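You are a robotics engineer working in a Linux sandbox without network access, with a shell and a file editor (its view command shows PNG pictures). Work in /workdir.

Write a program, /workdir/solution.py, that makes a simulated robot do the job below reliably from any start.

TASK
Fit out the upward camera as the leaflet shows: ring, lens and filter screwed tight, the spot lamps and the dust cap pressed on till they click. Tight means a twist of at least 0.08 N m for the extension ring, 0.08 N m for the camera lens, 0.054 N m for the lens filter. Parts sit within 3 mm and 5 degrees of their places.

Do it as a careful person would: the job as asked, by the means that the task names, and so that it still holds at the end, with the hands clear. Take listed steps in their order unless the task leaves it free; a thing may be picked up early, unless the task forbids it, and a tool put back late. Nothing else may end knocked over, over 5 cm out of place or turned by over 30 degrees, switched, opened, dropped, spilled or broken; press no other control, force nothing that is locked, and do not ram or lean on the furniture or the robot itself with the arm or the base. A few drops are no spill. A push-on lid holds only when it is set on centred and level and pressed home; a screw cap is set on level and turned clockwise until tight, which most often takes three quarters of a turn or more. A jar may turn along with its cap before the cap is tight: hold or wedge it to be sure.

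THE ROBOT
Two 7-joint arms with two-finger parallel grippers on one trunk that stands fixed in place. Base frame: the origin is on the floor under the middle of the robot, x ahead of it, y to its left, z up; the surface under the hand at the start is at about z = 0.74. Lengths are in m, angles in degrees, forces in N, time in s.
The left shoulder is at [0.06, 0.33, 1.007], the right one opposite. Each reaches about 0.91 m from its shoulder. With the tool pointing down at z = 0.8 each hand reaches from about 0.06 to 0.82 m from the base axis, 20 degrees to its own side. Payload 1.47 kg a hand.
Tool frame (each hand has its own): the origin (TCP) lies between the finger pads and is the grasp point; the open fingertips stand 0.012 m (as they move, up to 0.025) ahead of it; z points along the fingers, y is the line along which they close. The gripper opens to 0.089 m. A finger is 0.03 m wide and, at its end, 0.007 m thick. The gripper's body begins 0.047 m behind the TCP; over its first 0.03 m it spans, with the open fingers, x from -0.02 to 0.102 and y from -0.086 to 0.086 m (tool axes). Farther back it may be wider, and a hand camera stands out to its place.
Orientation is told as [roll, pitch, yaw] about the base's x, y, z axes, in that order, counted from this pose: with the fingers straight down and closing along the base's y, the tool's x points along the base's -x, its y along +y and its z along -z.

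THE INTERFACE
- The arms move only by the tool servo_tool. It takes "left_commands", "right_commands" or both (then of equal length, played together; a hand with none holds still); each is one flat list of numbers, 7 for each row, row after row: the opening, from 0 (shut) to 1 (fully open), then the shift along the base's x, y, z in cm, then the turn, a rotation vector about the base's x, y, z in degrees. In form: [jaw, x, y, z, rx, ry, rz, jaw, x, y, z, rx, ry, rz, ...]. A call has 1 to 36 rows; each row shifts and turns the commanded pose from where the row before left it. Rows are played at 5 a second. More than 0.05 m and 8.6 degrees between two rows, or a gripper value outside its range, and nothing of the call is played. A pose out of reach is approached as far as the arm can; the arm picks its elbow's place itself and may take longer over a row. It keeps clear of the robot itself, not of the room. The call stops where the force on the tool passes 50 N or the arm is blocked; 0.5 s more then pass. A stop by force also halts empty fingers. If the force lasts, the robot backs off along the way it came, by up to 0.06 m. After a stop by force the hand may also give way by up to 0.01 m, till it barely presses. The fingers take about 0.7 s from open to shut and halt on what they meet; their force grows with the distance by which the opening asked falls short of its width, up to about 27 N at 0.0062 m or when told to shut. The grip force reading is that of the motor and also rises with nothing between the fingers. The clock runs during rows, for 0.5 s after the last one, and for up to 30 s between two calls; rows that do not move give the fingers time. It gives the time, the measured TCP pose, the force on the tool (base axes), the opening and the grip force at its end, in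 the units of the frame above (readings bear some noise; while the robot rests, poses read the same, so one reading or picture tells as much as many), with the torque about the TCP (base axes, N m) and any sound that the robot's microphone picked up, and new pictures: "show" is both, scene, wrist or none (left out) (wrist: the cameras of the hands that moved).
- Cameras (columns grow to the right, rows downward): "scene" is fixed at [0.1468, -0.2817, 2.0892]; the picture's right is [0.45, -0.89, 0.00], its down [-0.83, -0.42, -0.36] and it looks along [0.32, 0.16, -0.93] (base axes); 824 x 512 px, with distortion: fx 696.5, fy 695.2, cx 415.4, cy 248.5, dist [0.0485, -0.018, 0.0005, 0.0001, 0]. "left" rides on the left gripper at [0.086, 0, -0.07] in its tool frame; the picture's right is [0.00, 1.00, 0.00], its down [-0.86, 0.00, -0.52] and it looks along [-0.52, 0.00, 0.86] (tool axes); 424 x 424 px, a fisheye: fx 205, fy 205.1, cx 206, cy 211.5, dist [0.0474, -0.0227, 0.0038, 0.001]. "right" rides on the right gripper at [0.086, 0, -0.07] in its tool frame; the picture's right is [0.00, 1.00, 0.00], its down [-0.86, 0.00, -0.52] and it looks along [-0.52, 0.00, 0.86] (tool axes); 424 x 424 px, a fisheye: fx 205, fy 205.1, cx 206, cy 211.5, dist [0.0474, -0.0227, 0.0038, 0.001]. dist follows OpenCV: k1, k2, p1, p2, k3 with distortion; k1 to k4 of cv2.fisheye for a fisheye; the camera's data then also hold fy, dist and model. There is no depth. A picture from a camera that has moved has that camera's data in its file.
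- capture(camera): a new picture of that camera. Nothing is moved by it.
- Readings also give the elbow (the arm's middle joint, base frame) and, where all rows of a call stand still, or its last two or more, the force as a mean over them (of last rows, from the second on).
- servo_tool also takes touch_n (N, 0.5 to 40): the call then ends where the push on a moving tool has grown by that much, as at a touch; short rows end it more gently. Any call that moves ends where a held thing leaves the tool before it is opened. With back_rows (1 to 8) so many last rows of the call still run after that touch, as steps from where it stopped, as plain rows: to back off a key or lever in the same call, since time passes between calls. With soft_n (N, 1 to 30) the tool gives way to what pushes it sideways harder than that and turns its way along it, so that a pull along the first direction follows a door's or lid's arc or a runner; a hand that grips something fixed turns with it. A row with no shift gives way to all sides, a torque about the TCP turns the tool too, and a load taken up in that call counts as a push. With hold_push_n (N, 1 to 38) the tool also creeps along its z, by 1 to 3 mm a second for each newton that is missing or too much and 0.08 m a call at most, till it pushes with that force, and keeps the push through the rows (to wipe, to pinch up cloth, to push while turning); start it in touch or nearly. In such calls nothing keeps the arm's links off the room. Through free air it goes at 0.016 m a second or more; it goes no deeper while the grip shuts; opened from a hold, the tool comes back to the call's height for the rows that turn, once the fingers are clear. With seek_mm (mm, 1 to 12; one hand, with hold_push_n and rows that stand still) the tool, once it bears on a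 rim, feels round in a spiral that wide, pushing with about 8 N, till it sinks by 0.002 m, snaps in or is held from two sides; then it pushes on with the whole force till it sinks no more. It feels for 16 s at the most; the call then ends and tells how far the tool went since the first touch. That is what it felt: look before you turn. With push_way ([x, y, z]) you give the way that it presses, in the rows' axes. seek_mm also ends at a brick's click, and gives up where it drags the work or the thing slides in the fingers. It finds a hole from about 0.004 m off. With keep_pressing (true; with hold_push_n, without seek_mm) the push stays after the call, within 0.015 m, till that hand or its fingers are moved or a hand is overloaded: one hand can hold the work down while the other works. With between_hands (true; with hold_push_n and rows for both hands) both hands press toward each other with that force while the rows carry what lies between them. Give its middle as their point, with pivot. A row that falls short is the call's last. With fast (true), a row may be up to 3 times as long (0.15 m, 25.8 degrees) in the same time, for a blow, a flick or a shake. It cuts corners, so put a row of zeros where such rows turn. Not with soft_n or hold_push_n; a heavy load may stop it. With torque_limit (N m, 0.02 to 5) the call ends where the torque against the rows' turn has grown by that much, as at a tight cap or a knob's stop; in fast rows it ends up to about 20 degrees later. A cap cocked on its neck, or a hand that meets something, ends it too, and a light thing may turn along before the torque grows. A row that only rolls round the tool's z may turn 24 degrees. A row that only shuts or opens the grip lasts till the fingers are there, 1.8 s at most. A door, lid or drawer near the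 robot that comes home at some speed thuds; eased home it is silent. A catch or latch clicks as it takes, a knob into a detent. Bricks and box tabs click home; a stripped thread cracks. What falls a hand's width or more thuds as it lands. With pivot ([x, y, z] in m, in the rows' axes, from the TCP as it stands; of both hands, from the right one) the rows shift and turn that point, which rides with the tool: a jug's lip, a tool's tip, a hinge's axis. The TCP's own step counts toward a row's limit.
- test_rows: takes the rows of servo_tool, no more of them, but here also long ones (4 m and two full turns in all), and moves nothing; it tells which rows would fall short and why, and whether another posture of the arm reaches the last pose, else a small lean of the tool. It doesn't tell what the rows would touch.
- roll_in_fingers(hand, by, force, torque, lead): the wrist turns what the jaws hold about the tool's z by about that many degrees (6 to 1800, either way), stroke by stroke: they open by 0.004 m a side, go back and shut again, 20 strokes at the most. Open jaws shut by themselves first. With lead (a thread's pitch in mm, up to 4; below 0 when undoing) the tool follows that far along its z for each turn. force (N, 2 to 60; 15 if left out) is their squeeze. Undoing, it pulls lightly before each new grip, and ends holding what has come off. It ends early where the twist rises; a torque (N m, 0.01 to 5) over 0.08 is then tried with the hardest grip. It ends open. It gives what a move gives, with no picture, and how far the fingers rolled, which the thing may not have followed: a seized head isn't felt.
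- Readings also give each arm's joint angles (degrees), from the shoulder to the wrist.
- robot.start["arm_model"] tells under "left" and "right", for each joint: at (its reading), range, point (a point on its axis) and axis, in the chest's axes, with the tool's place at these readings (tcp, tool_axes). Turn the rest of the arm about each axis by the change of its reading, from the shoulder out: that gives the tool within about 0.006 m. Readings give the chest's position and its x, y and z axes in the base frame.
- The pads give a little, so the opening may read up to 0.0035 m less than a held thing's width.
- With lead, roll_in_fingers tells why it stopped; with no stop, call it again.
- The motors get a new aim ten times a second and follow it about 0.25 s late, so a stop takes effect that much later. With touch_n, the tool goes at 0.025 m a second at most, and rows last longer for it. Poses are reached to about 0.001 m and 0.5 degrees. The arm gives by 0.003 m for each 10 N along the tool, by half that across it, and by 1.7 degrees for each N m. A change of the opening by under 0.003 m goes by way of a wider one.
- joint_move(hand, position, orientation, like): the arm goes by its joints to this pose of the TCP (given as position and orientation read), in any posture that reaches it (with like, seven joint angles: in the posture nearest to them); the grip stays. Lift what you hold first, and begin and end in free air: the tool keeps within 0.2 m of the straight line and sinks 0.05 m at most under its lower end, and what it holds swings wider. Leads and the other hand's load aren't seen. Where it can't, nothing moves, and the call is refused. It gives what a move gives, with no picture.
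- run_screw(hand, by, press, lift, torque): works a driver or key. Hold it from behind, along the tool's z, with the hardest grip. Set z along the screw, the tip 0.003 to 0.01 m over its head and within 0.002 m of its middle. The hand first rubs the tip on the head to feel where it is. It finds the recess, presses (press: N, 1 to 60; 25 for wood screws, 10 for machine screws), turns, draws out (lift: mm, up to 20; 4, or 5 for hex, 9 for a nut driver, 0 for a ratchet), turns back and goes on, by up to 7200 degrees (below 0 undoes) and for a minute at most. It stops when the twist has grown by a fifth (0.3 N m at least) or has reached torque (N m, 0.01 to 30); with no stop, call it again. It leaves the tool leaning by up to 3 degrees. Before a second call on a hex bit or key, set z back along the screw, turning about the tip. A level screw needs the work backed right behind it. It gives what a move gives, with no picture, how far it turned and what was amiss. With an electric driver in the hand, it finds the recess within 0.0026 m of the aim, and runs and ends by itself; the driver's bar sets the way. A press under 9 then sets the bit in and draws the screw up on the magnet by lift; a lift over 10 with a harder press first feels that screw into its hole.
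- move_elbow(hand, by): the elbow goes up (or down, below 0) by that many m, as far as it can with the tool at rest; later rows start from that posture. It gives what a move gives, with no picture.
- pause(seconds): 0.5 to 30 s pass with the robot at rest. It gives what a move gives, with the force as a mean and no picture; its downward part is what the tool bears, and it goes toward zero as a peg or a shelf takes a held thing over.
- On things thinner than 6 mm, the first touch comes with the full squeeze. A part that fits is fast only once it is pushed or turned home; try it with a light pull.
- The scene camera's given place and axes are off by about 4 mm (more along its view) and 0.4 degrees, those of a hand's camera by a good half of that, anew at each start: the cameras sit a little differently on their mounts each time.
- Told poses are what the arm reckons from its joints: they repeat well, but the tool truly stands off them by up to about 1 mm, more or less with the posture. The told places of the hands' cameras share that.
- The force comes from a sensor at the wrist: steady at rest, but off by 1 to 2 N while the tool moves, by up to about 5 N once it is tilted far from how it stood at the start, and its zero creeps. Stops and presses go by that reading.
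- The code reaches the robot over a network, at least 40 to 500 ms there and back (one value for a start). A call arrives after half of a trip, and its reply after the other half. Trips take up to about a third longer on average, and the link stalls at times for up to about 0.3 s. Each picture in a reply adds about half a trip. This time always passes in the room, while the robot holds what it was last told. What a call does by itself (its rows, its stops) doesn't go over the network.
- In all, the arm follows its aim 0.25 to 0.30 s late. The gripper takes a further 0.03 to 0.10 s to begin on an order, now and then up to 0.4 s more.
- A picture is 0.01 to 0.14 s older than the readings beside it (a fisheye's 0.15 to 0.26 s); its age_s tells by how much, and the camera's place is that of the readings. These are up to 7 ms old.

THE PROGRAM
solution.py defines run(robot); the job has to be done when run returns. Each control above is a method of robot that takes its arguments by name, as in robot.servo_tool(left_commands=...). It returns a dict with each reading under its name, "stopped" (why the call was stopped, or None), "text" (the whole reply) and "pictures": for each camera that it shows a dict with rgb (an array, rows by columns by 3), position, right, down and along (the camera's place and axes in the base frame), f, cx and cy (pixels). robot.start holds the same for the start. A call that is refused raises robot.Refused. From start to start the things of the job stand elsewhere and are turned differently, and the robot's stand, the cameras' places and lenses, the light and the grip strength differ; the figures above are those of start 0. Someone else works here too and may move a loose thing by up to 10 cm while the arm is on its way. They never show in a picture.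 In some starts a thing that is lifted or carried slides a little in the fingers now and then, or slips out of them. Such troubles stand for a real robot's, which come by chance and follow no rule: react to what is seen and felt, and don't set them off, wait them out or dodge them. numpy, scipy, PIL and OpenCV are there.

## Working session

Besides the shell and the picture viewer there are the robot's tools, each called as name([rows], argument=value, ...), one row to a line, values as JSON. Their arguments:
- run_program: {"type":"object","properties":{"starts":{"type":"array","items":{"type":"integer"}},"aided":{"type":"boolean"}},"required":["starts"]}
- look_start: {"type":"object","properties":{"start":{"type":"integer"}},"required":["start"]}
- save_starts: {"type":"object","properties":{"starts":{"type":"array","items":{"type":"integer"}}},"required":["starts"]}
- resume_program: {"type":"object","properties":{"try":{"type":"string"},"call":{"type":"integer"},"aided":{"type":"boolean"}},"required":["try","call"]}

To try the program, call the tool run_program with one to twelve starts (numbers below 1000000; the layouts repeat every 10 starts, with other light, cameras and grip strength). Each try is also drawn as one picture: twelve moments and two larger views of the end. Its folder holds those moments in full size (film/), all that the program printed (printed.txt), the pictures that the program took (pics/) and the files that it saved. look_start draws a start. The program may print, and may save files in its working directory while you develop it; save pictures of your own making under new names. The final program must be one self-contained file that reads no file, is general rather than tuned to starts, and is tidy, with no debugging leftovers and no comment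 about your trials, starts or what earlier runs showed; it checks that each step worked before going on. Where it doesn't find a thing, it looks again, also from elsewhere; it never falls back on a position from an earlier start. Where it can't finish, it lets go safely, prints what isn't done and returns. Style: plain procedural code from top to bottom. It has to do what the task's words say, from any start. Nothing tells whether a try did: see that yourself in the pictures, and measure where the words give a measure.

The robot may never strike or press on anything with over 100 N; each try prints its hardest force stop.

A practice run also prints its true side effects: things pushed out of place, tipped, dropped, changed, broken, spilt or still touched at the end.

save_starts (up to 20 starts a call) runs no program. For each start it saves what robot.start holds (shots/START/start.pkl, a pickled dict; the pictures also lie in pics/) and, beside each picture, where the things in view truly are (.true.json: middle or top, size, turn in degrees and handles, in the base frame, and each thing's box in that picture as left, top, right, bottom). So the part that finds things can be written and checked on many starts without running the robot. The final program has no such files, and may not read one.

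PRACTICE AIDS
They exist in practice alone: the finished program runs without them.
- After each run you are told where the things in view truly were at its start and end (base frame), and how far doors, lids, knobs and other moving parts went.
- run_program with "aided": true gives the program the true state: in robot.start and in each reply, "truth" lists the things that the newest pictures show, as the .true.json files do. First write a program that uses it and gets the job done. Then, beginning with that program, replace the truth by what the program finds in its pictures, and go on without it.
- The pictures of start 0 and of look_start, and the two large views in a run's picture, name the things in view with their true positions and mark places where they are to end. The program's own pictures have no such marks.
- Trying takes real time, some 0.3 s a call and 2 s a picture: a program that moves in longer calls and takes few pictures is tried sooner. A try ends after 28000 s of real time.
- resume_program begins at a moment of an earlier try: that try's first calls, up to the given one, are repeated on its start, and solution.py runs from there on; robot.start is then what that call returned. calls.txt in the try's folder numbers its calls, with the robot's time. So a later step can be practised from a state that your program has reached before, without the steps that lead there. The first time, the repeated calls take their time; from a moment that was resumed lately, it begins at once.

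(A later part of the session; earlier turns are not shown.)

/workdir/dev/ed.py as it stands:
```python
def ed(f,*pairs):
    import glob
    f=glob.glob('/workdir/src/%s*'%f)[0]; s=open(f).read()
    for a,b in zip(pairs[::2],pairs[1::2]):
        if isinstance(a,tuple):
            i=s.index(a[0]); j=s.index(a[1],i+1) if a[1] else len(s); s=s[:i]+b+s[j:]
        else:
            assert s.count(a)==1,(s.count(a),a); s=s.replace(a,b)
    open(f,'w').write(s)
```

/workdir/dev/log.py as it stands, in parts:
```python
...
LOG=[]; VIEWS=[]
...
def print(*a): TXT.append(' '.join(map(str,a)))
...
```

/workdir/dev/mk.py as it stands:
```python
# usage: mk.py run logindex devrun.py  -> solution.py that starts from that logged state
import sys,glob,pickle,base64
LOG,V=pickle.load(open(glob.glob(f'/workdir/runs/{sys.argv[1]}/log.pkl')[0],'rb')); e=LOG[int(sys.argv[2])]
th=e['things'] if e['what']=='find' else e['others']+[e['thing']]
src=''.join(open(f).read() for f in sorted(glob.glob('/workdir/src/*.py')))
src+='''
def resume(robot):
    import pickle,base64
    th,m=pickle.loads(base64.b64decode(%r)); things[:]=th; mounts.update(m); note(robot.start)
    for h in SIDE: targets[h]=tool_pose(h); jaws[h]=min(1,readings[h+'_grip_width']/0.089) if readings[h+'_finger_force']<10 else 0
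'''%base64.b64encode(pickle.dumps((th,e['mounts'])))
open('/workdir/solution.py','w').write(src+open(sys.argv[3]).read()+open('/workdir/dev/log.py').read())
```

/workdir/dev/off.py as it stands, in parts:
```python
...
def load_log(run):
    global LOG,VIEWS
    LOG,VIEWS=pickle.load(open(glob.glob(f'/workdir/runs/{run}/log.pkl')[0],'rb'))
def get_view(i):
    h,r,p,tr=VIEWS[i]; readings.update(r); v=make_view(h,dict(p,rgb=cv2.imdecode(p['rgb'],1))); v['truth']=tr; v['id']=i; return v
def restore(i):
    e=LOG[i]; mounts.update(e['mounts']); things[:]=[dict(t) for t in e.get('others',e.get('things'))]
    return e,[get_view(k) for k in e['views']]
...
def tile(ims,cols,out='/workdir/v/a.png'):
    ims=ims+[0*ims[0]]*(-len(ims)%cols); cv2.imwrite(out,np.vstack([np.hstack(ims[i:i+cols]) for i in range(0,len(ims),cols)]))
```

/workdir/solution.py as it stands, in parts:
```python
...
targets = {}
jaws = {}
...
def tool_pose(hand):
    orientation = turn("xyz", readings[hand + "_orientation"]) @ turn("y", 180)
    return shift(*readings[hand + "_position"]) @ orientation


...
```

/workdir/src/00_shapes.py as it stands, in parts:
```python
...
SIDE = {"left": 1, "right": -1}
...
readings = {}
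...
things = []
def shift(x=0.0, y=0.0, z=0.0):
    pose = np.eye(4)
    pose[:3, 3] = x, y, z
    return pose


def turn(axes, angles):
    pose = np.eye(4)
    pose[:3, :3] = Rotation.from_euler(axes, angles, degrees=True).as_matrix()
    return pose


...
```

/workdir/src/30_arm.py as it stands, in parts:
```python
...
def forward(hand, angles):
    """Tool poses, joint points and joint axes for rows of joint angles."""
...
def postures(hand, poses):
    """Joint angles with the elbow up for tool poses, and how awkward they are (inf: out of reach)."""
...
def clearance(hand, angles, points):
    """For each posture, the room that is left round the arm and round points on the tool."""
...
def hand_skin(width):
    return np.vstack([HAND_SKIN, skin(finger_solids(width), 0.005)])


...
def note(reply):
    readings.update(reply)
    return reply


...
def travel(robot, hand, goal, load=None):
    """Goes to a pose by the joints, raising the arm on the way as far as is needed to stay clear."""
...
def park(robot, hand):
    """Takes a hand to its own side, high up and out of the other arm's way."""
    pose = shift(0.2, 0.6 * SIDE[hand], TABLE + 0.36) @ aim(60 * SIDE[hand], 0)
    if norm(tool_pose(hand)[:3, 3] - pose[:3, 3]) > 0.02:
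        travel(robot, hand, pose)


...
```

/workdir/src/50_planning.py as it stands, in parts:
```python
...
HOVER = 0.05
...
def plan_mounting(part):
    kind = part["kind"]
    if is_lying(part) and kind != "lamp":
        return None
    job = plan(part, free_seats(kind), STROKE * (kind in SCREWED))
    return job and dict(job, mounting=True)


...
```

View /workdir/runs/017_start7/film.png

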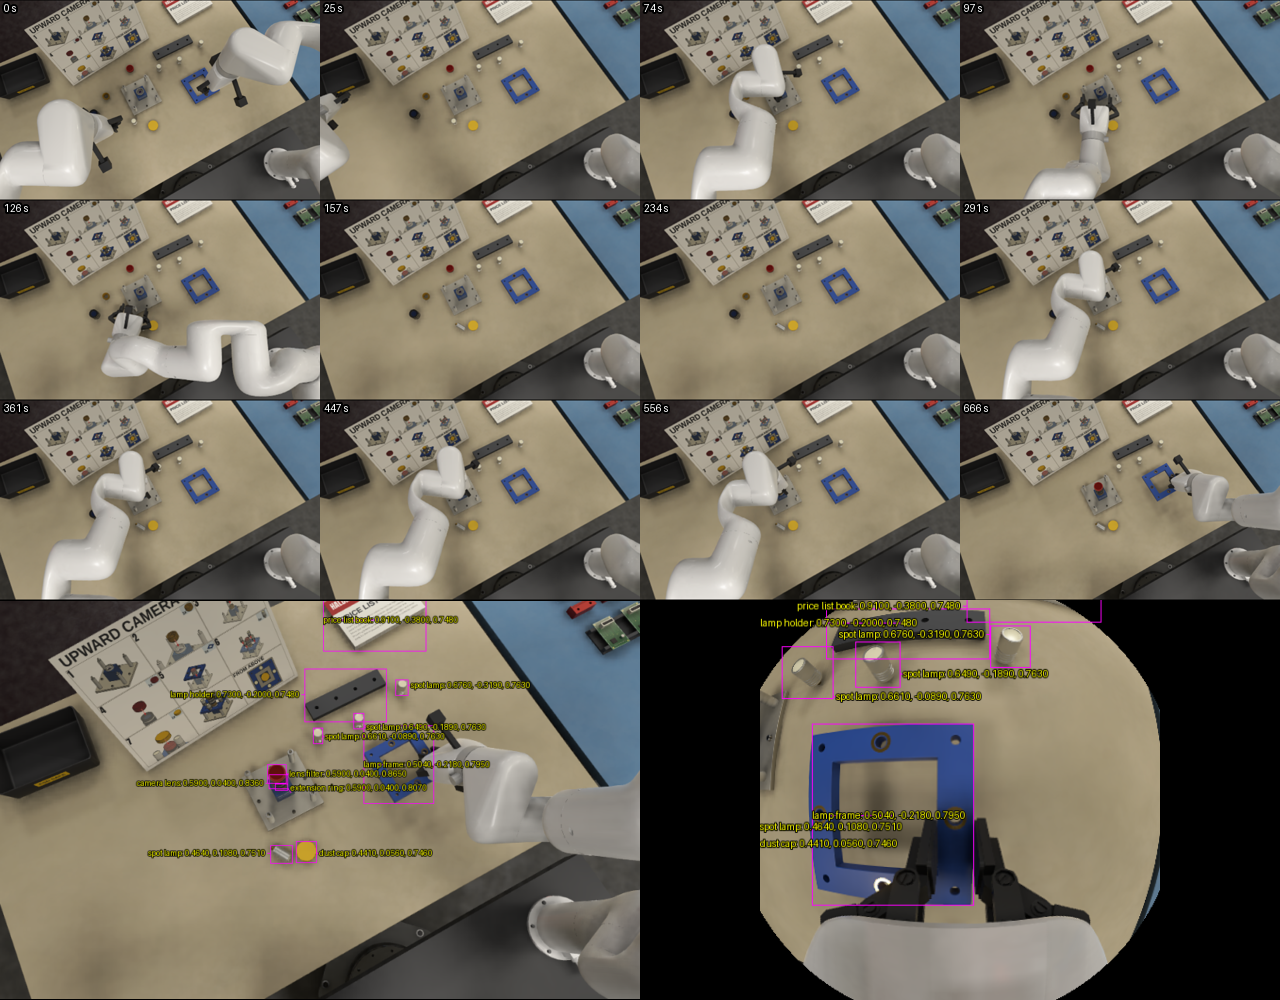

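```bash
cd /workdir; head -4 runs/017_start7/log.txt; cat > dev/t8.py <<'E'
exec(open('dev/off.py').read())
load_log('017_start7'); e,vs=restore(1)
things.append(e['thing'])
prev=None
for i in range(7,15):
    v=get_view(i); h=v['hand']; a=np.array(readings[h+'_joint angles']); print(i,readings['t'],h,readings[h+'_position'],readings[h+'_orientation'],a)
    if prev is not None and h=='left':
        path=np.linspace(prev,a,40); print('   ',clearance(h,path,hand_skin(.089)).min())
    prev=a
for s in (1,3,6,7):
    load_log('017_start%d'%s); v=get_view(len(VIEWS)-1)
    for h in SIDE: print(s,h,readings[h+'_position'],readings[h+'_orientation'],readings[h+'_joint angles'],readings[h+'_elbow'])
print(readings['arm_model'])
E
python3 dev/t8.py; sed -n 30,60p runs/017_start7/calls.txt | tr '\n' ';'
```

```text
  find#0 t43 n8 leaflet(0.807,0.082)1.1 base(0.593,0.040)1.1 tote(0.918,0.472)1.2 book(0.914,-0.383)1.6 holder(0.733,-0.201)1.8 frame(0.506,-0.217)1.5 cap(0.445,0.057)1.6 filter(0.732,0.028)1.5 ring(0.660,0.181)1.5 lens(0.602,0.256)1.4 lamp(0.652,-0.189)1.5 lamp(0.664,-0.089)1.5 lamp(0.495,0.121)1.5 lamp(0.679,-0.320)1.5
  fit#1 t107 l base q0.80 d [-3.1 -0.1 -0.2] [ 0.  -0.1  0.2]
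  fit#2 t152 r base q0.79 d [ 0.  -0.6  0.1] [-0.1  0.  -0. ]
  find#3 t205 n12 leaflet(0.804,0.083)1.3 tote(0.915,0.472)1.2 book(0.910,-0.381)1.7 holder(0.730,-0.201)1.9 frame(0.504,-0.218)1.6 cap(0.441,0.056)1.8 filter(0.728,0.028)1.6 ring(0.657,0.181)1.6 lens(0.600,0.256)1.5 lamp(0.676,-0.319)1.6 lamp(0.661,-0.089)1.6 lamp(0.649,-0.189)1.6 lamp~(0.460,0.106)1.4
7 42.8 right [0.4432, -0.41, 1.0751] [0.2, 31.0, 168.2] [-11.7 -40.8   0.  146.1  -0.4  43.7   0.4]
8 73.7 left [0.5952, 0.0503, 0.8732] [0.0, 0.0, 76.4] [ 27.7  30.8  -0.1  90.4   0.   58.8 -76. ]
    0.03
9 78.7 left [0.6133, 0.1233, 0.8173] [-0.4, 60.0, 76.0] [   0.    45.9    1.8   89.    59.2   76.4 -134.5]
    -0.005519742145258803
10 86.8 left [0.5834, 0.044, 0.8731] [0.3, 0.0, 151.5] [28.6 29.4  0.  92.8  0.4 57.9 -0.2]
    -0.005363246730414781
11 94.9 left [0.5173, 0.0798, 0.8172] [0.0, 60.0, 151.4] [ 28.2  34.1   0.5 148.5   0.2 -62.6  -0.3]
    -0.006094777969934965
12 102.5 left [0.5869, 0.0324, 0.8731] [0.1, 0.0, -133.5] [30.4 31.  -1.1 90.2  0.7 58.8 75.5]
    -0.0067585738697271865
13 107.3 left [0.5342, -0.0231, 0.8178] [0.1, 59.9, -133.3] [ 58.2  46.   -3.2  88.7 -58.1  76.  133.9]
    0.014521206353359824
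14 120.4 right [0.5832, 0.0462, 0.8745] [0.2, 0.2, 139.9] [35.5 39.4  0.4 76.2 -0.6 64.5 76.2]
1 left [0.2001, 0.5997, 1.1002] [-0.1, 0.0, -120.1] [-60.3, -33.3, -1.5, 125.2, -0.9, 88.1, -1.6] [0.0011, 0.2291, 1.281]
1 right [0.7114, 0.0094, 0.9349] [0.0, 10.1, -150.1] [26.6, 53.3, 1.9, 45.5, -1.1, 71.2, -2.1] [0.2969, -0.2091, 1.14]
3 left [0.2003, 0.5998, 1.1001] [0.0, 0.0, -120.0] [-59.9, -33.3, -1.9, 125.2, -1.0, 88.1, -1.4] [-0.0001, 0.2301, 1.2807]
3 right [0.6767, -0.6665, 0.8002] [0.2, 44.9, -175.3] [-35.4, 43.1, 5.2, 93.8, 77.0, 22.3, -105.8] [0.2569, -0.4639, 1.1849]
6 left [0.2001, 0.6002, 1.0999] [0.1, 0.1, -120.0] [-60.4, -33.4, -1.6, 125.3, -0.7, 88.0, -1.6] [0.0011, 0.229, 1.2809]
6 right [0.3881, 0.0506, 0.8012] [0.1, -35.0, -1.6] [58.3, 16.7, -2.6, 131.1, -69.3, 30.3, -61.3] [0.133, -0.2169, 1.273]
7 left [0.1998, 0.6004, 1.0993] [0.1, 0.0, -120.1] [-60.4, -33.2, -1.7, 125.3, -0.8, 88.0, -1.9] [0.001, 0.229, 1.2809]
7 right [0.4814, -0.2705, 0.8005] [-0.2, 30.1, -178.4] [4.4, 7.3, 13.6, 158.9, 32.1, -17.9, -17.6] [0.1471, -0.311, 1.291]
{'left': {'at': [67.96, -22.59, -42.94, 117.45, -15.42, 79.85, -149.92], 'range': [[-175.0, 175.0], [-116.0, 118.0], [-175.0, 175.0], [-3.0, 181.0], [-175.0, 175.0], [-95.0, 178.0], [-175.0, 175.0]], 'point': [[0.06, 0.33, 0.0], [0.06, 0.33, 0.0], [0.0178, 0.4343, 0.2705], [0.0642, 0.4149, 0.2853], [0.3777, 0.2571, 0.2985], [0.3777, 0.2571, 0.2985], [0.4435, 0.219, 0.2016]], 'axis': [[0.0, 0.0, -1.0], [0.9269, 0.3752, 0.0], [0.1441, -0.3561, -0.9233], [0.4427, 0.8577, -0.2617], [-0.8518, 0.4934, 0.176], [0.5012, 0.8653, 0.0001], [-0.0002, 0.0, 1.0]], 'slides': [False, False, False, False, False, False, False], 'tcp': [0.4435, 0.219, 0.0518], 'tool_axes': [[-1.0, 0.0, -0.0002], [0.0, 1.0, 0.0], [0.0002, 0.0, -1.0]]}, 'right':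 {'at': [81.49, -27.76, -49.91, 124.62, -21.66, 75.2, -139.13], 'range': [[-175.0, 175.0], [-116.0, 118.0], [-175.0, 175.0], [-3.0, 181.0], [-175.0, 175.0], [-95.0, 178.0], [-175.0, 175.0]], 'point': [[0.06, -0.33, 0.0], [0.06, -0.33, 0.0], [0.0398, -0.465, 0.2593], [0.0839, -0.4413, 0.275], [0.367, -0.2343, 0.257], [0.367, -0.2343, 0.257], [0.4245, -0.1846, 0.16]], 'axis': [[0.0, 0.0, 1.0], [-0.989, 0.148, 0.0], [-0.0689, -0.4606, 0.8849], [-0.5367, 0.7648, 0.3563], [0.7312, 0.6323, -0.256], [-0.6543, 0.7563, -0.0006], [-0.0001, -0.0008, -1.0]], 'slides': [False, False, False, False, False, False, False], 'tcp': [0.4245, -0.1847, 0.0102], 'tool_axes': [[-1.0, 0.0002, 0.0001], [0.0002, 1.0, -0.0008], [-0.0001, -0.0008, -1.0]]}}
30 43.0 s capture;31 68.6 s joint_move;32 69.6 s servo_tool;33 72.5 s joint_move;34 73.7 s pause;35 73.9 s capture;36 76.3 s joint_move;37 77.5 s joint_move;38 78.7 s pause;39 78.9 s capture;40 81.3 s joint_move;41 85.5 s joint_move;42 86.8 s pause;43 87.0 s capture;44 91.1 s joint_move;45 93.7 s joint_move;46 94.9 s pause;47 95.1 s capture;48 97.0 s joint_move;49 100.2 s joint_move;50 101.3 s joint_move;51 102.5 s pause;52 102.7 s capture;53 105.1 s joint_move;54 106.1 s joint_move;55 107.3 s pause;56 107.5 s capture;57 112.7 s joint_move;58 113.7 s joint_move;59 115.4 s servo_tool;60 119.2 s joint_move;
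```

```bash
cd /workdir; cat > dev/t8.py <<'E'
exec(open('dev/off.py').read())
load_log('017_start7'); e,vs=restore(1)
things.append(e['thing'])
class R:
    def joint_move(s,hand,position,orientation,like):
        a=np.array(readings[hand+'_joint angles']); path=np.linspace(a,like,30); T=forward(hand,path)[0]
        print(' move',np.round(like,1),np.round(position,3),'room',clearance(hand,path,hand_skin(.089)).min())
        line=T[-1,:3,3]-T[0,:3,3]; d=T[:,:3,3]-T[0,:3,3]; u=np.clip(d@line/(line@line),0,1); print('   off line',norm(d-u[:,None]*line,axis=1).max(),'sink',min(T[0,2,3],T[-1,2,3])-T[:,2,3].min())
        return {hand+'_joint angles':like,'stopped':None}
v=get_view(11); goal=v['tool']; v=get_view(10); travel(R(),'left',goal)
print(1); load_log('017_start1'); restore(len(LOG)-1); park(R(),'right')
for s,n in ((3,62),(6,75),(7,32)):
    print(s); load_log('017_start%d'%s); e,vs=restore(n); part=dict(e['thing'],pose=e['pose']); things.append(part); job=plan_mounting(part); h=job['hand']; things.pop()
    readings[h+'_joint angles']=postures(h,(shift(z=HOVER)@job['source']@job['grip'])[None])[0][0]; print(readings[h+'_joint angles'])
    part['hold']=inv(job['grip']); travel(R(),h,shift(z=job['hover'])@job['seat']@job['grip'],part)
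E
python3 dev/t8.py; ls runs/017_start7/pics | head -30; ls runs/017_start7/film
```

```text
 move [ 28.8  18.1  -0.1 148.5   0.2 -70.6   0. ] [0.542 0.066 1.004] room 0.03
   off line 0.05600103879080027 sink 0.009915771498114623
 move [ 28.8  34.1  -0.1 148.5   0.2 -62.6   0. ] [0.517 0.08  0.817] room 0.0169996428563505
   off line 0.008464087641383539 sink 0.0
1
 move [-62.6 -33.3   0.  125.2   0.   88.1  -2.6] [ 0.2 -0.6  1.1] room 0.03
   off line 0.23534563270242978 sink 0.0
3
[ -33.8286   40.3686    3.6067   95.1848   76.2373   22.3909 -102.5783]
 move [-22.9  51.9   0.6  56.   26.5 108.4  37.9] [ 0.6   -0.428  0.898] room 0.03
   off line 0.09623091275089428 sink 0.0
6
[ 57.3873  13.6695  -1.3831 131.748  -66.1024  31.5188 -65.3917]
 move [ 32.9  12.5  -1.1 137.4   2.6 -36.8  -0.7] [ 0.583 -0.015  0.998] room 0.03
   off line 0.06013690770598784 sink 0.002824868418190629
 move [ 32.9  20.5  -1.1 137.4   2.6 -32.8  -0.7] [ 0.573 -0.022  0.896] room 0.025393743124743882
   off line 0.002262852280144446 sink 0.0
7
[ 19.1411   2.7716   2.2211 156.8187  50.3947 -12.609  -32.6857]
 move [ 22.5  18.7   0.9  82.   33.3  47.5 -84.2] [0.669 0.009 1.132] room 0.03
   off line 0.06052804018372047 sink 0.0
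 move [ 22.5  34.7   0.9  82.   33.3  55.5 -84.2] [0.642 0.016 0.924] room 0.03
   off line 0.008453658343368845 sink 0.0
000_left.json
000_left.png
000_right.json
000_right.png
000_scene.json
000_scene.png
009_left.json
009_left.png
012_left.json
012_left.png
016_left.json
016_left.png
020_left.json
020_left.png
026_right.json
026_right.png
029_right.json
029_right.png
033_right.json
033_right.png
036_right.json
036_right.png
043_left.json
043_left.png
047_left.json
047_left.png
053_left.json
053_left.png
058_left.json
058_left.png
00_0s.png
01_25s.png
02_74s.png
03_97s.png
04_126s.png
05_157s.png
06_234s.png
07_291s.png
08_361s.png
09_447s.png
10_556s.png
11_666s.png
```

```bash
cd /workdir; cat > dev/r6.py <<'E'
def run(robot):
    resume(robot); h='right'; a=np.array(readings[h+'_joint angles']); print(a)
    b=np.array([22.5,18.7,0.9,82.,33.3,47.5,-84.2]) if a[3]>150 else np.array([-22.9,51.9,0.6,56.,26.5,108.4,37.9])
    def jm(q,tag,like=True):
        pose=forward(h,q[None])[0][0]
        o=Rotation.from_matrix((pose @ turn("y", 180))[:3, :3]).as_euler("xyz", degrees=True)
        try:
            note(robot.joint_move(hand=h,position=pose[:3,3].tolist(),orientation=o.tolist(),like=q.tolist())); print(tag,'ok',np.round(q,1),readings[h+'_joint angles'],readings['t']); return True
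        except robot.Refused as e: print(tag,e,np.round(pose[:3,3],3))
    for f in (1,.8,.6,.4,.2,.1,0):
        if jm(a+(b-a)*f,f): break
    if f<1: jm(b,'rest')
    jm(a,'back')
E
python3 - <<'E'
import re
s=open('/workdir/dev/mk.py').read()
s=s.replace("+open('/workdir/dev/log.py').read())","+(open('/workdir/dev/log.py').read() if len(sys.argv)<5 else ''))")
open('/workdir/dev/mk.py','w').write(s)
E
python3 dev/mk.py 017_start7 32 dev/r6.py nolog
```

```text
(no output)
```

resume_program(try="017_start7", call=349)

```text
start 7: the program ran to its end; ended at 671 s after 4 calls; force stops 0; side effects: uc frame is still touched; picture: runs/018_start7/film.png
truly, at the start (base frame, m): lamp frame middle [0.504, -0.218, 0.746], turned 2.0 degrees; extension ring middle [0.657, 0.181, 0.749], turned -65.0 degrees; camera lens middle [0.6, 0.256, 0.764], turned -18.0 degrees; lens filter middle [0.728, 0.028, 0.747], turned -118.0 degrees; spot lamp middle [0.492, 0.12, 0.763], turned -47.0 degrees; spot lamp middle [0.676, -0.319, 0.763], turned 178.0 degrees; spot lamp middle [0.661, -0.089, 0.763], turned -124.0 degrees; spot lamp middle [0.649, -0.189, 0.763], turned -100.0 degrees; dust cap middle [0.441, 0.056, 0.746], turned 98.0 degrees; lamp holder middle [0.73, -0.2, 0.748], turned -90.0 degrees
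truly, at the end (base frame, m): lamp frame middle [0.631, 0.041, 1.093], turned 87.0 degrees; extension ring middle [0.59, 0.04, 0.807], turned -35.0 degrees; camera lens middle [0.59, 0.04, 0.836], turned 11.0 degrees; lens filter middle [0.59, 0.04, 0.865], turned -73.0 degrees; spot lamp middle [0.464, 0.108, 0.751], turned -59.0 degrees; spot lamp middle [0.676, -0.319, 0.763], turned 178.0 degrees; spot lamp middle [0.661, -0.089, 0.763], turned -124.0 degrees; spot lamp middle [0.649, -0.189, 0.763], turned -100.0 degrees; dust cap middle [0.441, 0.056, 0.746], turned 98.0 degrees; leaflet middle [0.898, 0.096, 0.873], turned -82.0 degrees; lamp holder middle [0.73, -0.2, 0.748], turned -90.0 degrees
[ 18.7   2.9   1.9 157.6  45.4 -13.2 -28.3]
1 it found no way there; nothing moved [0.668 0.01  1.132]
0.8 ok [ 21.7  15.5   1.1  97.1  35.7  35.4 -73. ] [21.5, 15.6, 1.5, 97.1, 35.2, 35.2, -72.7] 669.3
rest ok [ 22.5  18.7   0.9  82.   33.3  47.5 -84.2] [19.9, 18.8, 4.1, 82.0, 31.7, 47.0, -83.4] 670.5
back it found no way there; nothing moved [ 0.481 -0.27   0.82 ]
```

resume_program(try="017_start3", call=459)

```text
start 3: the program ran to its end; ended at 821 s after 4 calls; force stops 0; side effects: uc spot1 is still touched; picture: runs/019_start3/film.png
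truly, at the start (base frame, m): lamp frame middle [0.48, -0.533, 0.746], turned -7.0 degrees; extension ring middle [0.449, -0.404, 0.749], turned -88.0 degrees; camera lens middle [0.55, -0.088, 0.764], turned -67.0 degrees; lens filter middle [0.694, -0.358, 0.747], turned 56.0 degrees; spot lamp middle [0.583, -0.678, 0.763], turned 119.0 degrees; spot lamp middle [0.696, -0.665, 0.751], turned -86.0 degrees; spot lamp middle [0.65, -0.519, 0.751], turned -75.0 degrees; spot lamp middle [0.665, -0.728, 0.763], turned -107.0 degrees; dust cap middle [0.687, -0.048, 0.746], turned 109.0 degrees
truly, at the end (base frame, m): lamp frame middle [0.59, -0.36, 0.808], turned 0.0 degrees; extension ring middle [0.59, -0.36, 0.807], turned -52.0 degrees; camera lens middle [0.59, -0.36, 0.836], turned -52.0 degrees; lens filter middle [0.59, -0.36, 0.865], turned 105.0 degrees; spot lamp middle [0.642, -0.36, 0.829], turned 150.0 degrees; spot lamp middle [0.59, -0.411, 0.879], turned 164.0 degrees; spot lamp middle [0.65, -0.519, 0.751], turned -75.0 degrees; spot lamp middle [0.538, -0.36, 0.829], turned -77.0 degrees; dust cap middle [0.687, -0.048, 0.746], turned 109.0 degrees; lamp holder middle [0.744, -0.567, 0.748], turned -87.0 degrees; leaflet middle [0.908, -0.412, 0.873], turned -92.0 degrees
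[ -34.3   40.3    4.4   95.3   75.4   21.8 -102. ]
1 it found no way there; nothing moved [ 0.6   -0.428  0.898]
0.8 ok [-25.2  49.6   1.4  63.9  36.3  91.1   9.9] [-25.0, 49.5, 1.2, 63.8, 36.2, 91.1, 9.9] 819.6
rest ok [-22.9  51.9   0.6  56.   26.5 108.4  37.9] [-22.4, 51.6, -0.6, 56.3, 27.2, 108.4, 37.6] 821.0
back it found no way there; nothing moved [ 0.676 -0.665  0.821]
```

View /workdir/runs/017_start7/film/03_97s.png

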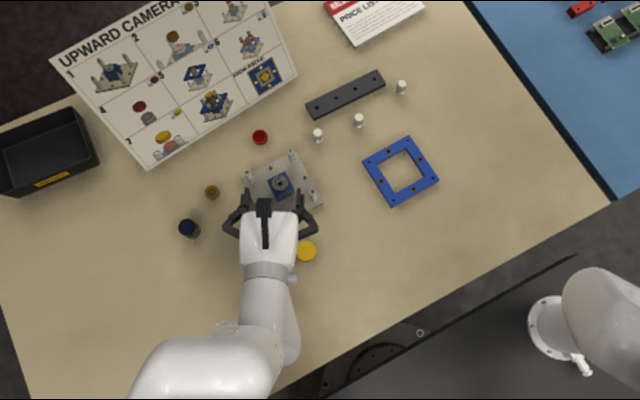

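```bash
cd /workdir; cat > dev/t8.py <<'E'
exec(open('dev/off.py').read())
load_log('017_start7'); e,vs=restore(1)
ims=[]
for i in range(8,14):
    v=get_view(i); print(i,[(t['centre'],t['tilt'],t['box'] if 'box' in t else '') for t in v['truth'] if 'spot' in t['name'] and t['centre'][1]>0]); ims.append(v['rgb'][:,:,::-1])
tile(ims,3)
E
python3 dev/t8.py
```

```text
8 [([0.492, 0.12, 0.763], 0, '')]
9 [([0.492, 0.12, 0.763], 0, '')]
10 [([0.492, 0.12, 0.763], 0, '')]
11 [([0.464, 0.108, 0.751], 90, '')]
12 [([0.464, 0.108, 0.751], 90, '')]
13 [([0.464, 0.108, 0.751], 90, '')]
```

View /workdir/v/a.png

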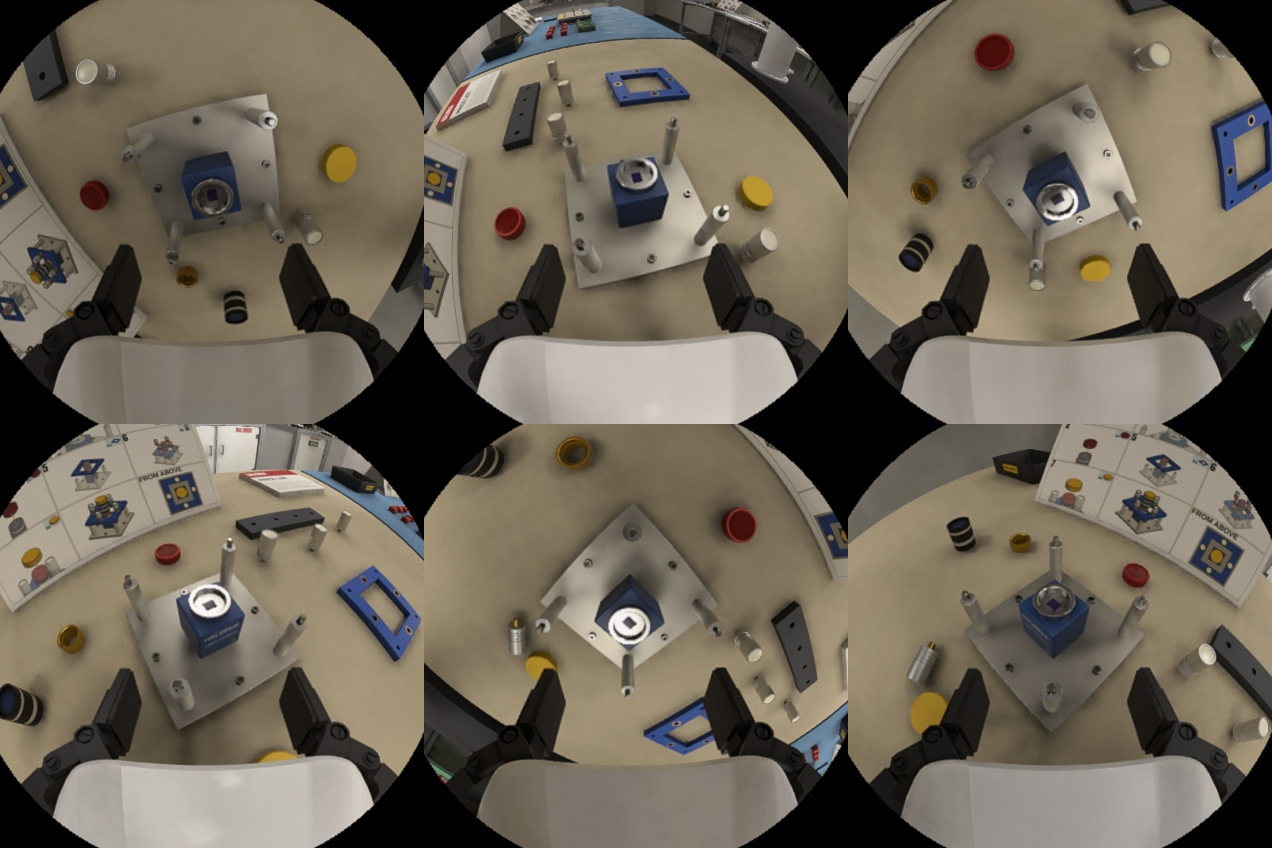

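```bash
cd /workdir; cat > dev/r7.py <<'E'
def run(robot):
    resume(robot); h='left'; print(readings[h+'_joint angles'],readings[h+'_position'],readings[h+'_orientation'],readings['text'][:200])
    def jm(q,tag,like=True):
        q=np.array(q); pose=forward(h,q[None])[0][0]
        o=Rotation.from_matrix((pose @ turn("y", 180))[:3, :3]).as_euler("xyz", degrees=True)
        try:
            note(robot.joint_move(hand=h,position=pose[:3,3].tolist(),orientation=o.tolist(),like=q.tolist())); print(tag,'ok',np.round(q,1),readings[h+'_joint angles'],readings['t']); return True
        except robot.Refused as e: print(tag,e,np.round(pose[:3,3],3))
    for j7 in (0,45,90):
      for j6 in (-40,-60,-65,-70,-80): jm([28.8,18.1,-0.1,148.5,0.2,j6,j7],j6)
    for j7 in (0,90,165):
      for j6 in (110,130,150,165): jm([0,0,0,45,0,j6,j7],j6)
    for j4,j6 in ((150,60),(160,40),(160,60),(170,20),(170,40),(175,0)): jm([0,-40,0,j4,0,j6,0],j6)
E
python3 dev/mk.py 017_start7 1 dev/r7.py nolog
```

```text
(no output)
```

resume_program(try="017_start7", call=44)

```text
start 7: the program ran to its end; ended at 142 s after 33 calls; force stops 0; side effects: none; picture: runs/020_start7/film.png
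truly, at the start (base frame, m): lamp frame middle [0.504, -0.218, 0.746], turned 2.0 degrees; extension ring middle [0.657, 0.181, 0.749], turned -65.0 degrees; camera lens middle [0.6, 0.256, 0.764], turned -18.0 degrees; lens filter middle [0.728, 0.028, 0.747], turned -118.0 degrees; spot lamp middle [0.492, 0.12, 0.763], turned -47.0 degrees; spot lamp middle [0.676, -0.319, 0.763], turned 178.0 degrees; spot lamp middle [0.661, -0.089, 0.763], turned -124.0 degrees; spot lamp middle [0.649, -0.189, 0.763], turned -100.0 degrees; dust cap middle [0.441, 0.056, 0.746], turned 98.0 degrees; lamp holder middle [0.73, -0.2, 0.748], turned -90.0 degrees
truly, at the end (base frame, m): lamp frame middle [0.504, -0.218, 0.746], turned 2.0 degrees; extension ring middle [0.657, 0.181, 0.749], turned -65.0 degrees; camera lens middle [0.6, 0.256, 0.764], turned -18.0 degrees; lens filter middle [0.728, 0.028, 0.747], turned -118.0 degrees; spot lamp middle [0.492, 0.12, 0.763], turned -47.0 degrees; spot lamp middle [0.676, -0.319, 0.763], turned 178.0 degrees; spot lamp middle [0.661, -0.089, 0.763], turned -124.0 degrees; spot lamp middle [0.649, -0.189, 0.763], turned -100.0 degrees; dust cap middle [0.441, 0.056, 0.746], turned 98.0 degrees
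, 18.1, 2.3, 148.5, 0.7, -64.9, 44.2] 102.3
-70 ok [ 2.880e+01  1.810e+01 -1.000e-01  1.485e+02  2.000e-01 -7.000e+01
  4.500e+01] [26.6, 17.9, 2.4, 148.5, 0.7, -69.6, 44.2] 103.3
-80 ok [ 2.880e+01  1.810e+01 -1.000e-01  1.485e+02  2.000e-01 -8.000e+01
  4.500e+01] [26.4, 17.9, 2.6, 148.6, 0.5, -79.7, 44.2] 104.4
-40 ok [ 2.880e+01  1.810e+01 -1.000e-01  1.485e+02  2.000e-01 -4.000e+01
  9.000e+01] [29.7, 18.2, -1.3, 148.5, -0.8, -40.1, 91.1] 106.2
-60 ok [ 2.880e+01  1.810e+01 -1.000e-01  1.485e+02  2.000e-01 -6.000e+01
  9.000e+01] [29.0, 18.1, -0.5, 148.6, -0.3, -60.0, 90.4] 107.5
-65 ok [ 2.880e+01  1.810e+01 -1.000e-01  1.485e+02  2.000e-01 -6.500e+01
  9.000e+01] [28.8, 18.2, -0.3, 148.5, -0.2, -65.2, 90.3] 108.5
-70 ok [ 2.880e+01  1.810e+01 -1.000e-01  1.485e+02  2.000e-01 -7.000e+01
  9.000e+01] [28.6, 17.9, -0.1, 148.5, -0.2, -69.9, 90.2] 109.5
-80 ok [ 2.880e+01  1.810e+01 -1.000e-01  1.485e+02  2.000e-01 -8.000e+01
  9.000e+01] [28.3, 18.0, 0.3, 148.6, -0.2, -80.0, 90.0] 110.6
110 ok [  0   0   0  45   0 110   0] [15.6, -0.2, -15.7, 45.2, 0.1, 109.8, 0.1] 115.4
130 ok [  0   0   0  45   0 130   0] [15.5, 0.0, -15.1, 45.0, -0.4, 129.8, 0.1] 116.7
150 ok [  0   0   0  45   0 150   0] [14.9, 0.0, -14.9, 45.1, 0.0, 150.0, 0.1] 118.0
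165 ok [  0   0   0  45   0 165   0] [14.4, 0.1, -14.7, 44.9, 0.3, 165.0, 0.1] 119.2
110 ok [  0   0   0  45   0 110  90] [13.7, 0.2, -13.8, 44.6, 0.2, 110.2, 89.7] 122.0
130 ok [  0   0   0  45   0 130  90] [13.3, 0.5, -13.6, 44.3, 0.2, 130.3, 89.9] 123.3
150 ok [  0   0   0  45   0 150  90] [13.0, 0.0, -13.1, 44.8, 0.1, 150.0, 89.9] 124.7
165 it found no way there; nothing moved [0.242 0.33  1.345]
110 ok [  0   0   0  45   0 110 165] [12.4, -0.4, -12.5, 45.6, 0.3, 109.7, 164.9] 127.2
130 ok [  0   0   0  45   0 130 165] [12.1, -0.2, -12.1, 45.2, -0.1, 129.7, 164.8] 128.5
150 ok [  0   0   0  45   0 150 165] [11.7, 0.1, -11.9, 44.7, 0.0, 150.1, 164.8] 129.8
165 it found no way there; nothing moved [0.242 0.33  1.345]
60 ok [  0 -40   0 150   0  60   0] [0.1, -39.9, -0.2, 149.9, -0.1, 60.1, -0.2] 134.2
40 ok [  0 -40   0 160   0  40   0] [0.1, -40.0, -0.1, 160.0, -0.1, 40.1, 0.1] 135.5
60 ok [  0 -40   0 160   0  60   0] [0.1, -40.3, 0.0, 160.2, -0.2, 59.9, 0.1] 136.8
20 ok [  0 -40   0 170   0  20   0] [0.3, -39.9, -0.5, 169.9, -0.1, 20.1, -0.2] 138.4
40 ok [  0 -40   0 170   0  40   0] [0.1, -40.2, -0.1, 170.1, -0.2, 40.0, 0.0] 139.8
0 ok [  0 -40   0 175   0   0   0] [-0.1, -40.1, 0.1, 174.9, -0.2, 0.3, 0.1] 141.4
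```

```bash
cd /workdir; head -14 runs/020_start7/printed.txt; head -4 runs/020_start7/calls.txt
```

```text
[95.5, 68.6, -86.3, 146.8, -10.9, -76.2, 71.3] [0.5416, 0.067, 1.0042] [1.4, 83.8, 152.9] t: 91.1
left_position: [0.5416, 0.067, 1.0042]
left_orientation: [1.4, 83.8, 152.9]
left_ft_force: [0.6, 0.0, 0.6]
left_torque: [0.05, 0.09, -0.06]
left_grip_width: 0.0888
left_finger_force: 0.1
left_
-40 ok [ 2.880e+01  1.810e+01 -1.000e-01  1.485e+02  2.000e-01 -4.000e+01
  0.000e+00] [28.8, 18.0, 0.2, 148.6, 0.9, -40.0, -0.6] 93.8
-60 ok [ 2.880e+01  1.810e+01 -1.000e-01  1.485e+02  2.000e-01 -6.000e+01
  0.000e+00] [28.5, 17.8, 0.5, 148.5, 0.8, -59.5, -0.5] 95.1
-65 ok [ 2.880e+01  1.810e+01 -1.000e-01  1.485e+02  2.000e-01 -6.500e+01
  0.000e+00] [28.4, 17.8, 0.6, 148.6, 0.8, -64.6, -0.5] 96.1
1 1.5 s servo_tool
2 3.4 s servo_tool
3 7.2 s joint_move
4 8.2 s servo_tool
```

```bash
cd /workdir; cat > dev/st.py <<'E'
exec(open('dev/off.py').read())
import collections
S=collections.defaultdict(list)
for run in sorted(glob.glob('runs/'+sys.argv[1])):
    load_log(run[5:])
    for i,e in enumerate(LOG):
        if e['what']!='fit': continue
        k=e['thing']['kind']; sl=e['a'][0]
        if len(e['a'])>1:
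            T=e['a'][1]; d=T[:3,:3].T@(e['pose']-e['thing']['pose'])[:3,3]*1000; r=T[:3,:3].T@Rotation.from_matrix((e['pose']@inv(e['thing']['pose']))[:3,:3]).as_rotvec(degrees=True)
            S[k,'kept' if sl[0]<.001 else 'slid'].append((e['q'],*d,r[1],run[-2:],i))
        else: S[k,{0.0015:'table',0.0008:'seat',0.001:'after'}.get(sl[0],'cal') if len(e['views'])==1 else 'cal'].append((e['q'],*(e['pose']-e['thing']['pose'])[:3,3]*1000,0,run[-2:],i))
np.set_printoptions(precision=2)
for k in sorted(S):
    a=np.array([x[:5] for x in S[k]]); print(k,len(a),'q',np.percentile(a[:,0],[0,10,50]),'mean',a[:,1:].mean(0),'sd',a[:,1:].std(0),'max',np.abs(a[:,1:]).max(0),S[k][a[:,0].argmin()][5:],S[k][norm(a[:,1:4],axis=1).argmax()][5:])
E
python3 dev/st.py '017_*'; grep -h -A1 stroke runs/017*/log.txt | grep -E 'step' | awk '{printf "%s/%s ",$2,$3}'; grep -h snap runs/017*/log.txt | cut -c9-50 | paste - - - | head -20
```

```text
('base', 'cal') 20 q [0.7  0.77 0.8 ] mean [-0.72 -0.61  0.    0.  ] sd [1.43 1.35 0.83 0.  ] max [4.06 2.99 1.99 0.  ] ('t2', 2) ('t5', 1)
('base', 'seat') 78 q [0.42 0.49 0.78] mean [-0.03  0.02  0.03  0.  ] sd [0.23 0.3  0.27 0.  ] max [0.81 1.16 1.03 0.  ] ('t8', 35) ('t0', 17)
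('cap', 'after') 7 q [0.82 0.84 0.89] mean [-0.02  0.1   0.05  0.  ] sd [0.13 0.25 0.3  0.  ] max [0.19 0.63 0.48 0.  ] ('t5', 91) ('14', 84)
('cap', 'kept') 14 q [0.58 0.59 0.75] mean [-0.18  0.    0.08  0.07] sd [0.16 0.02 0.11 0.12] max [0.49 0.04 0.33 0.36] ('t0', 78) ('14', 78)
('cap', 'slid') 14 q [0.77 0.78 0.84] mean [-0.56 -0.01  0.42  1.49] sd [0.5  0.1  0.42 1.17] max [1.69 0.27 1.03 2.91] ('t2', 79) ('t0', 79)
('cap', 'table') 14 q [0.8  0.85 0.92] mean [ 0.08 -0.03 -0.15  0.  ] sd [0.3  0.31 0.06 0.  ] max [0.51 0.69 0.27 0.  ] ('t9', 86) ('t8', 76)
('filter', 'after') 10 q [0.59 0.66 0.73] mean [ 0.08  0.04 -0.55  0.  ] sd [0.22 0.24 0.74 0.  ] max [0.44 0.49 1.46 0.  ] ('t2', 30) ('t0', 30)
('filter', 'kept') 20 q [0.52 0.57 0.7 ] mean [-0.06 -0.01 -0.02  0.09] sd [0.25 0.04 0.22 0.09] max [0.79 0.1  0.63 0.22] ('t2', 27) ('t7', 24)
('filter', 'slid') 20 q [0.59 0.64 0.76] mean [ 0.44 -0.03 -0.25  1.7 ] sd [0.7  0.09 0.7  1.01] max [1.83 0.22 1.59 4.26] ('t2', 28) ('t9', 30)
('filter', 'table') 23 q [0.02 0.71 0.82] mean [-0.02  0.14 -0.08  0.  ] sd [0.35 0.34 0.07 0.  ] max [0.9  0.96 0.16 0.  ] ('t9', 22) ('14', 22)
('frame', 'after') 9 q [0.83 0.84 0.89] mean [-0.13  0.06 -0.1   0.  ] sd [0.25 0.27 0.6  0.  ] max [0.67 0.61 1.31 0.  ] ('t1', 42) ('t1', 42)
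('frame', 'kept') 18 q [0.84 0.85 0.89] mean [-0.09 -0.01 -0.   -0.06] sd [0.23 0.04 0.19 0.07] max [0.67 0.09 0.53 0.24] ('t2', 33) ('t8', 33)
('frame', 'seat') 80 q [0.66 0.79 0.87] mean [ 0.04 -0.01 -0.03  0.  ] sd [0.31 0.3  0.33 0.  ] max [0.91 0.89 1.19 0.  ] ('t2', 65) ('t0', 53)
('frame', 'slid') 18 q [0.84 0.86 0.88] mean [-0.1  -0.03  0.01 -0.09] sd [0.28 0.08 0.27 0.13] max [0.8  0.15 0.7  0.39] ('t8', 34) ('t5', 41)
('frame', 'table') 20 q [0.91 0.92 0.94] mean [0.01 0.02 0.09 0.  ] sd [0.31 0.31 0.25 0.  ] max [0.82 0.85 0.59 0.  ] ('14', 32) ('t6', 31)
('lamp', 'after') 36 q [0.61 0.64 0.68] mean [0.33 0.01 0.15 0.  ] sd [0.36 0.49 0.76 0.  ] max [1.01 0.98 1.61 0.  ] ('t0', 66) ('t5', 73)
('lamp', 'kept') 72 q [0.31 0.55 0.63] mean [ 0.06 -0.01  0.01  0.05] sd [0.21 0.03 0.19 0.1 ] max [0.7  0.13 0.6  0.26] ('t5', 58) ('t1', 45)
('lamp', 'slid') 72 q [0.47 0.59 0.68] mean [ 0.32 -0.03 -0.06  0.32] sd [0.81 0.11 0.99 1.23] max [2.18 0.35 3.69 3.13] ('t5', 36) ('t5', 59)
('lamp', 'table') 76 q [0.49 0.58 0.72] mean [-0.03 -0.07 -0.01  0.  ] sd [0.52 0.39 0.04 0.  ] max [1.13 1.17 0.13 0.  ] ('t2', 58) ('t6', 41)
('lens', 'after') 10 q [0.83 0.86 0.89] mean [-0.04  0.27 -0.19  0.  ] sd [0.21 0.37 0.52 0.  ] max [0.38 1.19 0.86 0.  ] ('t2', 21) ('t2', 21)
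('lens', 'kept') 20 q [0.66 0.7  0.78] mean [-0.13 -0.02  0.04 -0.1 ] sd [0.2  0.05 0.23 0.07] max [0.69 0.16 0.61 0.23] ('t2', 18) ('t9', 15)
('lens', 'slid') 20 q [0.67 0.7  0.79] mean [-0.46 -0.06  0.16 -0.58] sd [0.44 0.12 0.38 0.42] max [1.38 0.43 1.08 1.66] ('t5', 19) ('t6', 16)
('lens', 'table') 20 q [0.89 0.92 0.95] mean [-0.12  0.04 -0.01  0.  ] sd [0.24 0.32 0.11 0.  ] max [0.77 0.85 0.28 0.  ] ('t2', 13) ('t8', 13)
('ring', 'after') 10 q [0.73 0.76 0.81] mean [ 0.02 -0.23  0.03  0.  ] sd [0.21 0.25 0.35 0.  ] max [0.4  0.57 0.57 0.  ] ('t2', 12) ('t8', 12)
('ring', 'kept') 20 q [0.69 0.73 0.83] mean [-0.11  0.01  0.01  0.06] sd [0.15 0.05 0.14 0.04] max [0.46 0.12 0.48 0.13] ('t2', 9) ('t0', 6)
('ring', 'slid') 20 q [0.75 0.76 0.85] mean [-0.48 -0.    0.54  0.39] sd [0.56 0.11 0.62 0.44] max [1.61 0.37 1.58 1.18] ('t2', 10) ('t2', 7)
('ring', 'table') 22 q [0.04 0.77 0.81] mean [-0.16 -0.1   0.03  0.  ] sd [0.4  0.37 0.07 0.  ] max [1.28 1.   0.14 0.  ] ('t1', 5) ('t5', 4)
1076/0.157 1081/0.249 1081/0.170 1074/0.150 1080/0.180 1079/0.130 1074/0.449 1079/0.148 1081/0.110 1079/0.139 1077/0.211 1081/0.351 1077/0.449 1080/0.319 1082/0.281 1074/0.288 1078/0.151 1082/0.207 1082/0.157 1082/0.289 1081/0.328 1089/0.291 1079/0.299 1082/0.264 1079/0.104 1081/0.190 1082/0.278 1079/0.151 1081/0.146 1080/0.089 [ 0.  -0.  -0.4] [-3.5, 1.6, 4.1] ['heard:	[-1.2  0.1 -0.3] [-3.6, -2.5, -1.1] ['hear	[0.2 0.2 0.4] [-0.7, -1.5, 3.4] ['heard: s
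[ 0.4 -0.  -2.1] [-0.3, -0.4, 3.9] ['heard	[-0.4  0.2 -2.3] [-8.5, 5.2, 12.0] ['heard	[-0.1  0.4  0.6] [-1.1, 0.6, 4.1] ['heard:
[-0.2 -0.5  0.9] [-1.0, 0.8, 2.7] ['heard:	[ 0.  -0.3 -0.9] [-0.3, -0.7, 2.1] ['heard	[0.4 0.2 1.2] [-1.0, -0.9, 2.7] ['heard: s
[-0.2  0.4 -0. ] [-5.8, -2.9, 11.7] ['hear	[ 0.4  0.1 -0.2] [-0.4, 0.2, 2.5] ['heard:	[-0.3  0.2 -1.4] [-2.4, 0.2, 2.2] ['heard:
[-0.1  0.4 -1. ] [-1.8, 0.0, 3.2] ['heard:	[ 0.3  1.2 -1.5] [-4.0, 3.1, 3.9] ['heard:	[-0.2  0.5 -0.7] [-9.1, 3.5, 11.3] ['heard
[0.5 0.3 0.5] [0.0, -0.9, 3.8] ['heard: sn	[ 0.  -0.1 -0.1] [1.1, -0.4, 2.5] ['heard:	[-0.2 -0.  -0.5] [-0.6, 0.7, 3.1] ['heard:
[-0.1  0.2 -0.8] [0.4, -0.3, 1.9] ['heard:	[-0.5  0.2 -0.9] [-5.8, 3.8, 10.3] ['heard	[0.  0.1 0.1] [-3.8, -1.9, 5.1] ['heard: s
[-0.1 -0.1 -0.1] [-2.0, -1.2, 2.4] ['heard	[ 1.2 -0.3  2.1] [2.1, -0.1, 3.0] ['heard:	[ 0.6 -0.2 -0.1] [-0.6, -0.7, 3.4] ['heard
[0.1 0.7 0.5] [-1.2, -0.9, 3.0] ['heard: s	[-0.2  0.2  0.3] [-1.6, -1.0, 3.6] ['heard	[-0.4  0.4 -1.5] [-4.9, 2.6, 10.6] ['heard
[ 0.3 -0.1  0.5] [-0.6, -0.3, 1.9] ['heard	[-0.2  0.6  0.3] [-0.1, -1.1, -0.5] ['hear	[ 0.1 -0.2 -0. ] [-0.6, -1.5, 2.3] ['heard
[0.5 0.1 0.2] [-1.6, 0.7, 4.4] ['heard: sn	[0.6 0.1 1.5] [1.7, 1.4, 3.9] ['heard: sna	[-0.2 -0.4  0.1] [-1.2, -1.4, 4.2] ['heard
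[ 0.1 -1.   1. ] [-0.1, 0.0, 1.3] ['heard:	[0.6 0.1 0.3] [-1.9, 1.5, 9.4] ['heard: sn	[0.4 0.3 0.2] [-1.8, -0.8, 3.4] ['heard: s
[-0.6  0.2 -0.4] [-1.2, -1.0, 2.7] ['heard	[ 0.2  0.1 -0.4] [-2.0, -1.5, 3.5] ['heard	[-0.2 -0.2  0.3] [-1.5, -0.4, -0.5] ['hear
[-0.2 -0.1 -0.2] [-6.8, 4.8, 10.0] ['heard		
```

```bash
cd /workdir; grep -A12 'fit#56' runs/017_start5/log.txt; cat > /tmp/e.py <<'E'
import sys; sys.path.insert(0,'/workdir/dev')
from ed import ed
ed('30',('    for angles, pose in zip(stops, [*forward','def park'),'''    for one, other in zip([first] + stops, stops):
        follow(robot, hand, forward(hand, np.linspace(one, other, 400))[0], goal if other is last else None)
        print('    posture',np.round(readings[hand + "_joint angles"]-other),np.round(other)) if np.abs(readings[hand + "_joint angles"]-other).max()>6 else 0
        if np.abs(readings[hand + "_joint angles"] - other).max() > 12:
            take_posture(robot, hand, goal if other is last else forward(hand, other[None])[0][0], other)


''',
'def travel(','''def follow(robot, hand, poses, goal):
    """Moves the tool along a dense line of poses and, if one is given, on to a goal close to its end."""
    poses = [*poses] if goal is None else [*poses, goal]
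    rows, here = [], targets[hand]
    for pose in poses:
        step = (pose - here)[:3, 3]
        spin = Rotation.from_matrix(pose[:3, :3] @ here[:3, :3].T).as_rotvec(degrees=True)
        if norm(step) > 0.035 or norm(spin) > 7 or pose is poses[-1]:
            rows.append([jaws[hand], *(100 * step), *spin])
            here = pose
    for first in range(0, len(rows), 36):
        reply = note(robot.servo_tool(**{hand + "_commands": np.ravel(rows[first:first + 36]).tolist()}))
        targets[hand] = tool_pose(hand) if reply["stopped"] or "out of reach" in reply["text"] else here
        if "out of reach" in reply["text"]: print('    REACH',[l for l in reply['text'].split('\\n') if 'reach' in l])
        if reply["stopped"]:
            raise RuntimeError(f"the {hand} arm was stopped: {reply['stopped']}")


def take_posture(robot, hand, pose, angles):
    """Brings the arm's joints back to the angles that were planned for a pose."""
    orientation = Rotation.from_matrix((pose @ turn("y", 180))[:3, :3]).as_euler("xyz", degrees=True)
    note(robot.joint_move(hand=hand, position=pose[:3, 3].tolist(), orientation=orientation.tolist(), like=angles.tolist()))
    print('    after',np.round(readings[hand + "_joint angles"]-angles))
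    targets[hand] = pose


def travel(''')
E
python3 /tmp/e.py; cat src/*.py dev/log.py > solution.py
```

```text
  fit#56 t751 r lamp q0.57 d [-0.9 -0.2 -0. ] [ 0. -0. -0.]
  fit#57 t755 r lamp q0.76 d [-0.1 -0.4  0. ] [ 0.  0. -0.]
  fit#58 t765 r lamp q0.31 d [-0. -0.  0.] [-0.  0.  0.]
  fit#59 t765 r lamp q0.64 d [ 0.3  0.  -3.7] [-0.3  1.3  0. ]
  fit#60 t765 r frame q0.84 d [ 0.9 -0.  -0. ] [ 0. -0.  0.]
  fit#61 t769 r lamp q0.63 d [ 0.1  0.  -0.1] [-0.  0. -0.]
  fit#62 t769 r lamp q0.68 d [ 0.5  0.1 -0.6] [ 0.7 -2.6 -0. ]
  fit#63 t769 r frame q0.79 d [ 0.  -0.2  0.1] [-0. -0.  0.]
  press [ 0.6 -0.2 -0.1] [-0.6, -0.7, 3.4] ['heard: snap']
  fit#64 t779 r lamp q0.65 d [ 0.2 -0.   0.1] [-0.7 -0.  -0. ]
lamp right 20 True 778.9
  fit#65 t790 r lamp q0.60 d [-0.1 -0.5 -0.1] [-0. -0.  0.]
  fit#66 t794 r lamp q0.84 d [ 0.  -0.3  0. ] [-0.  0. -0.]
```

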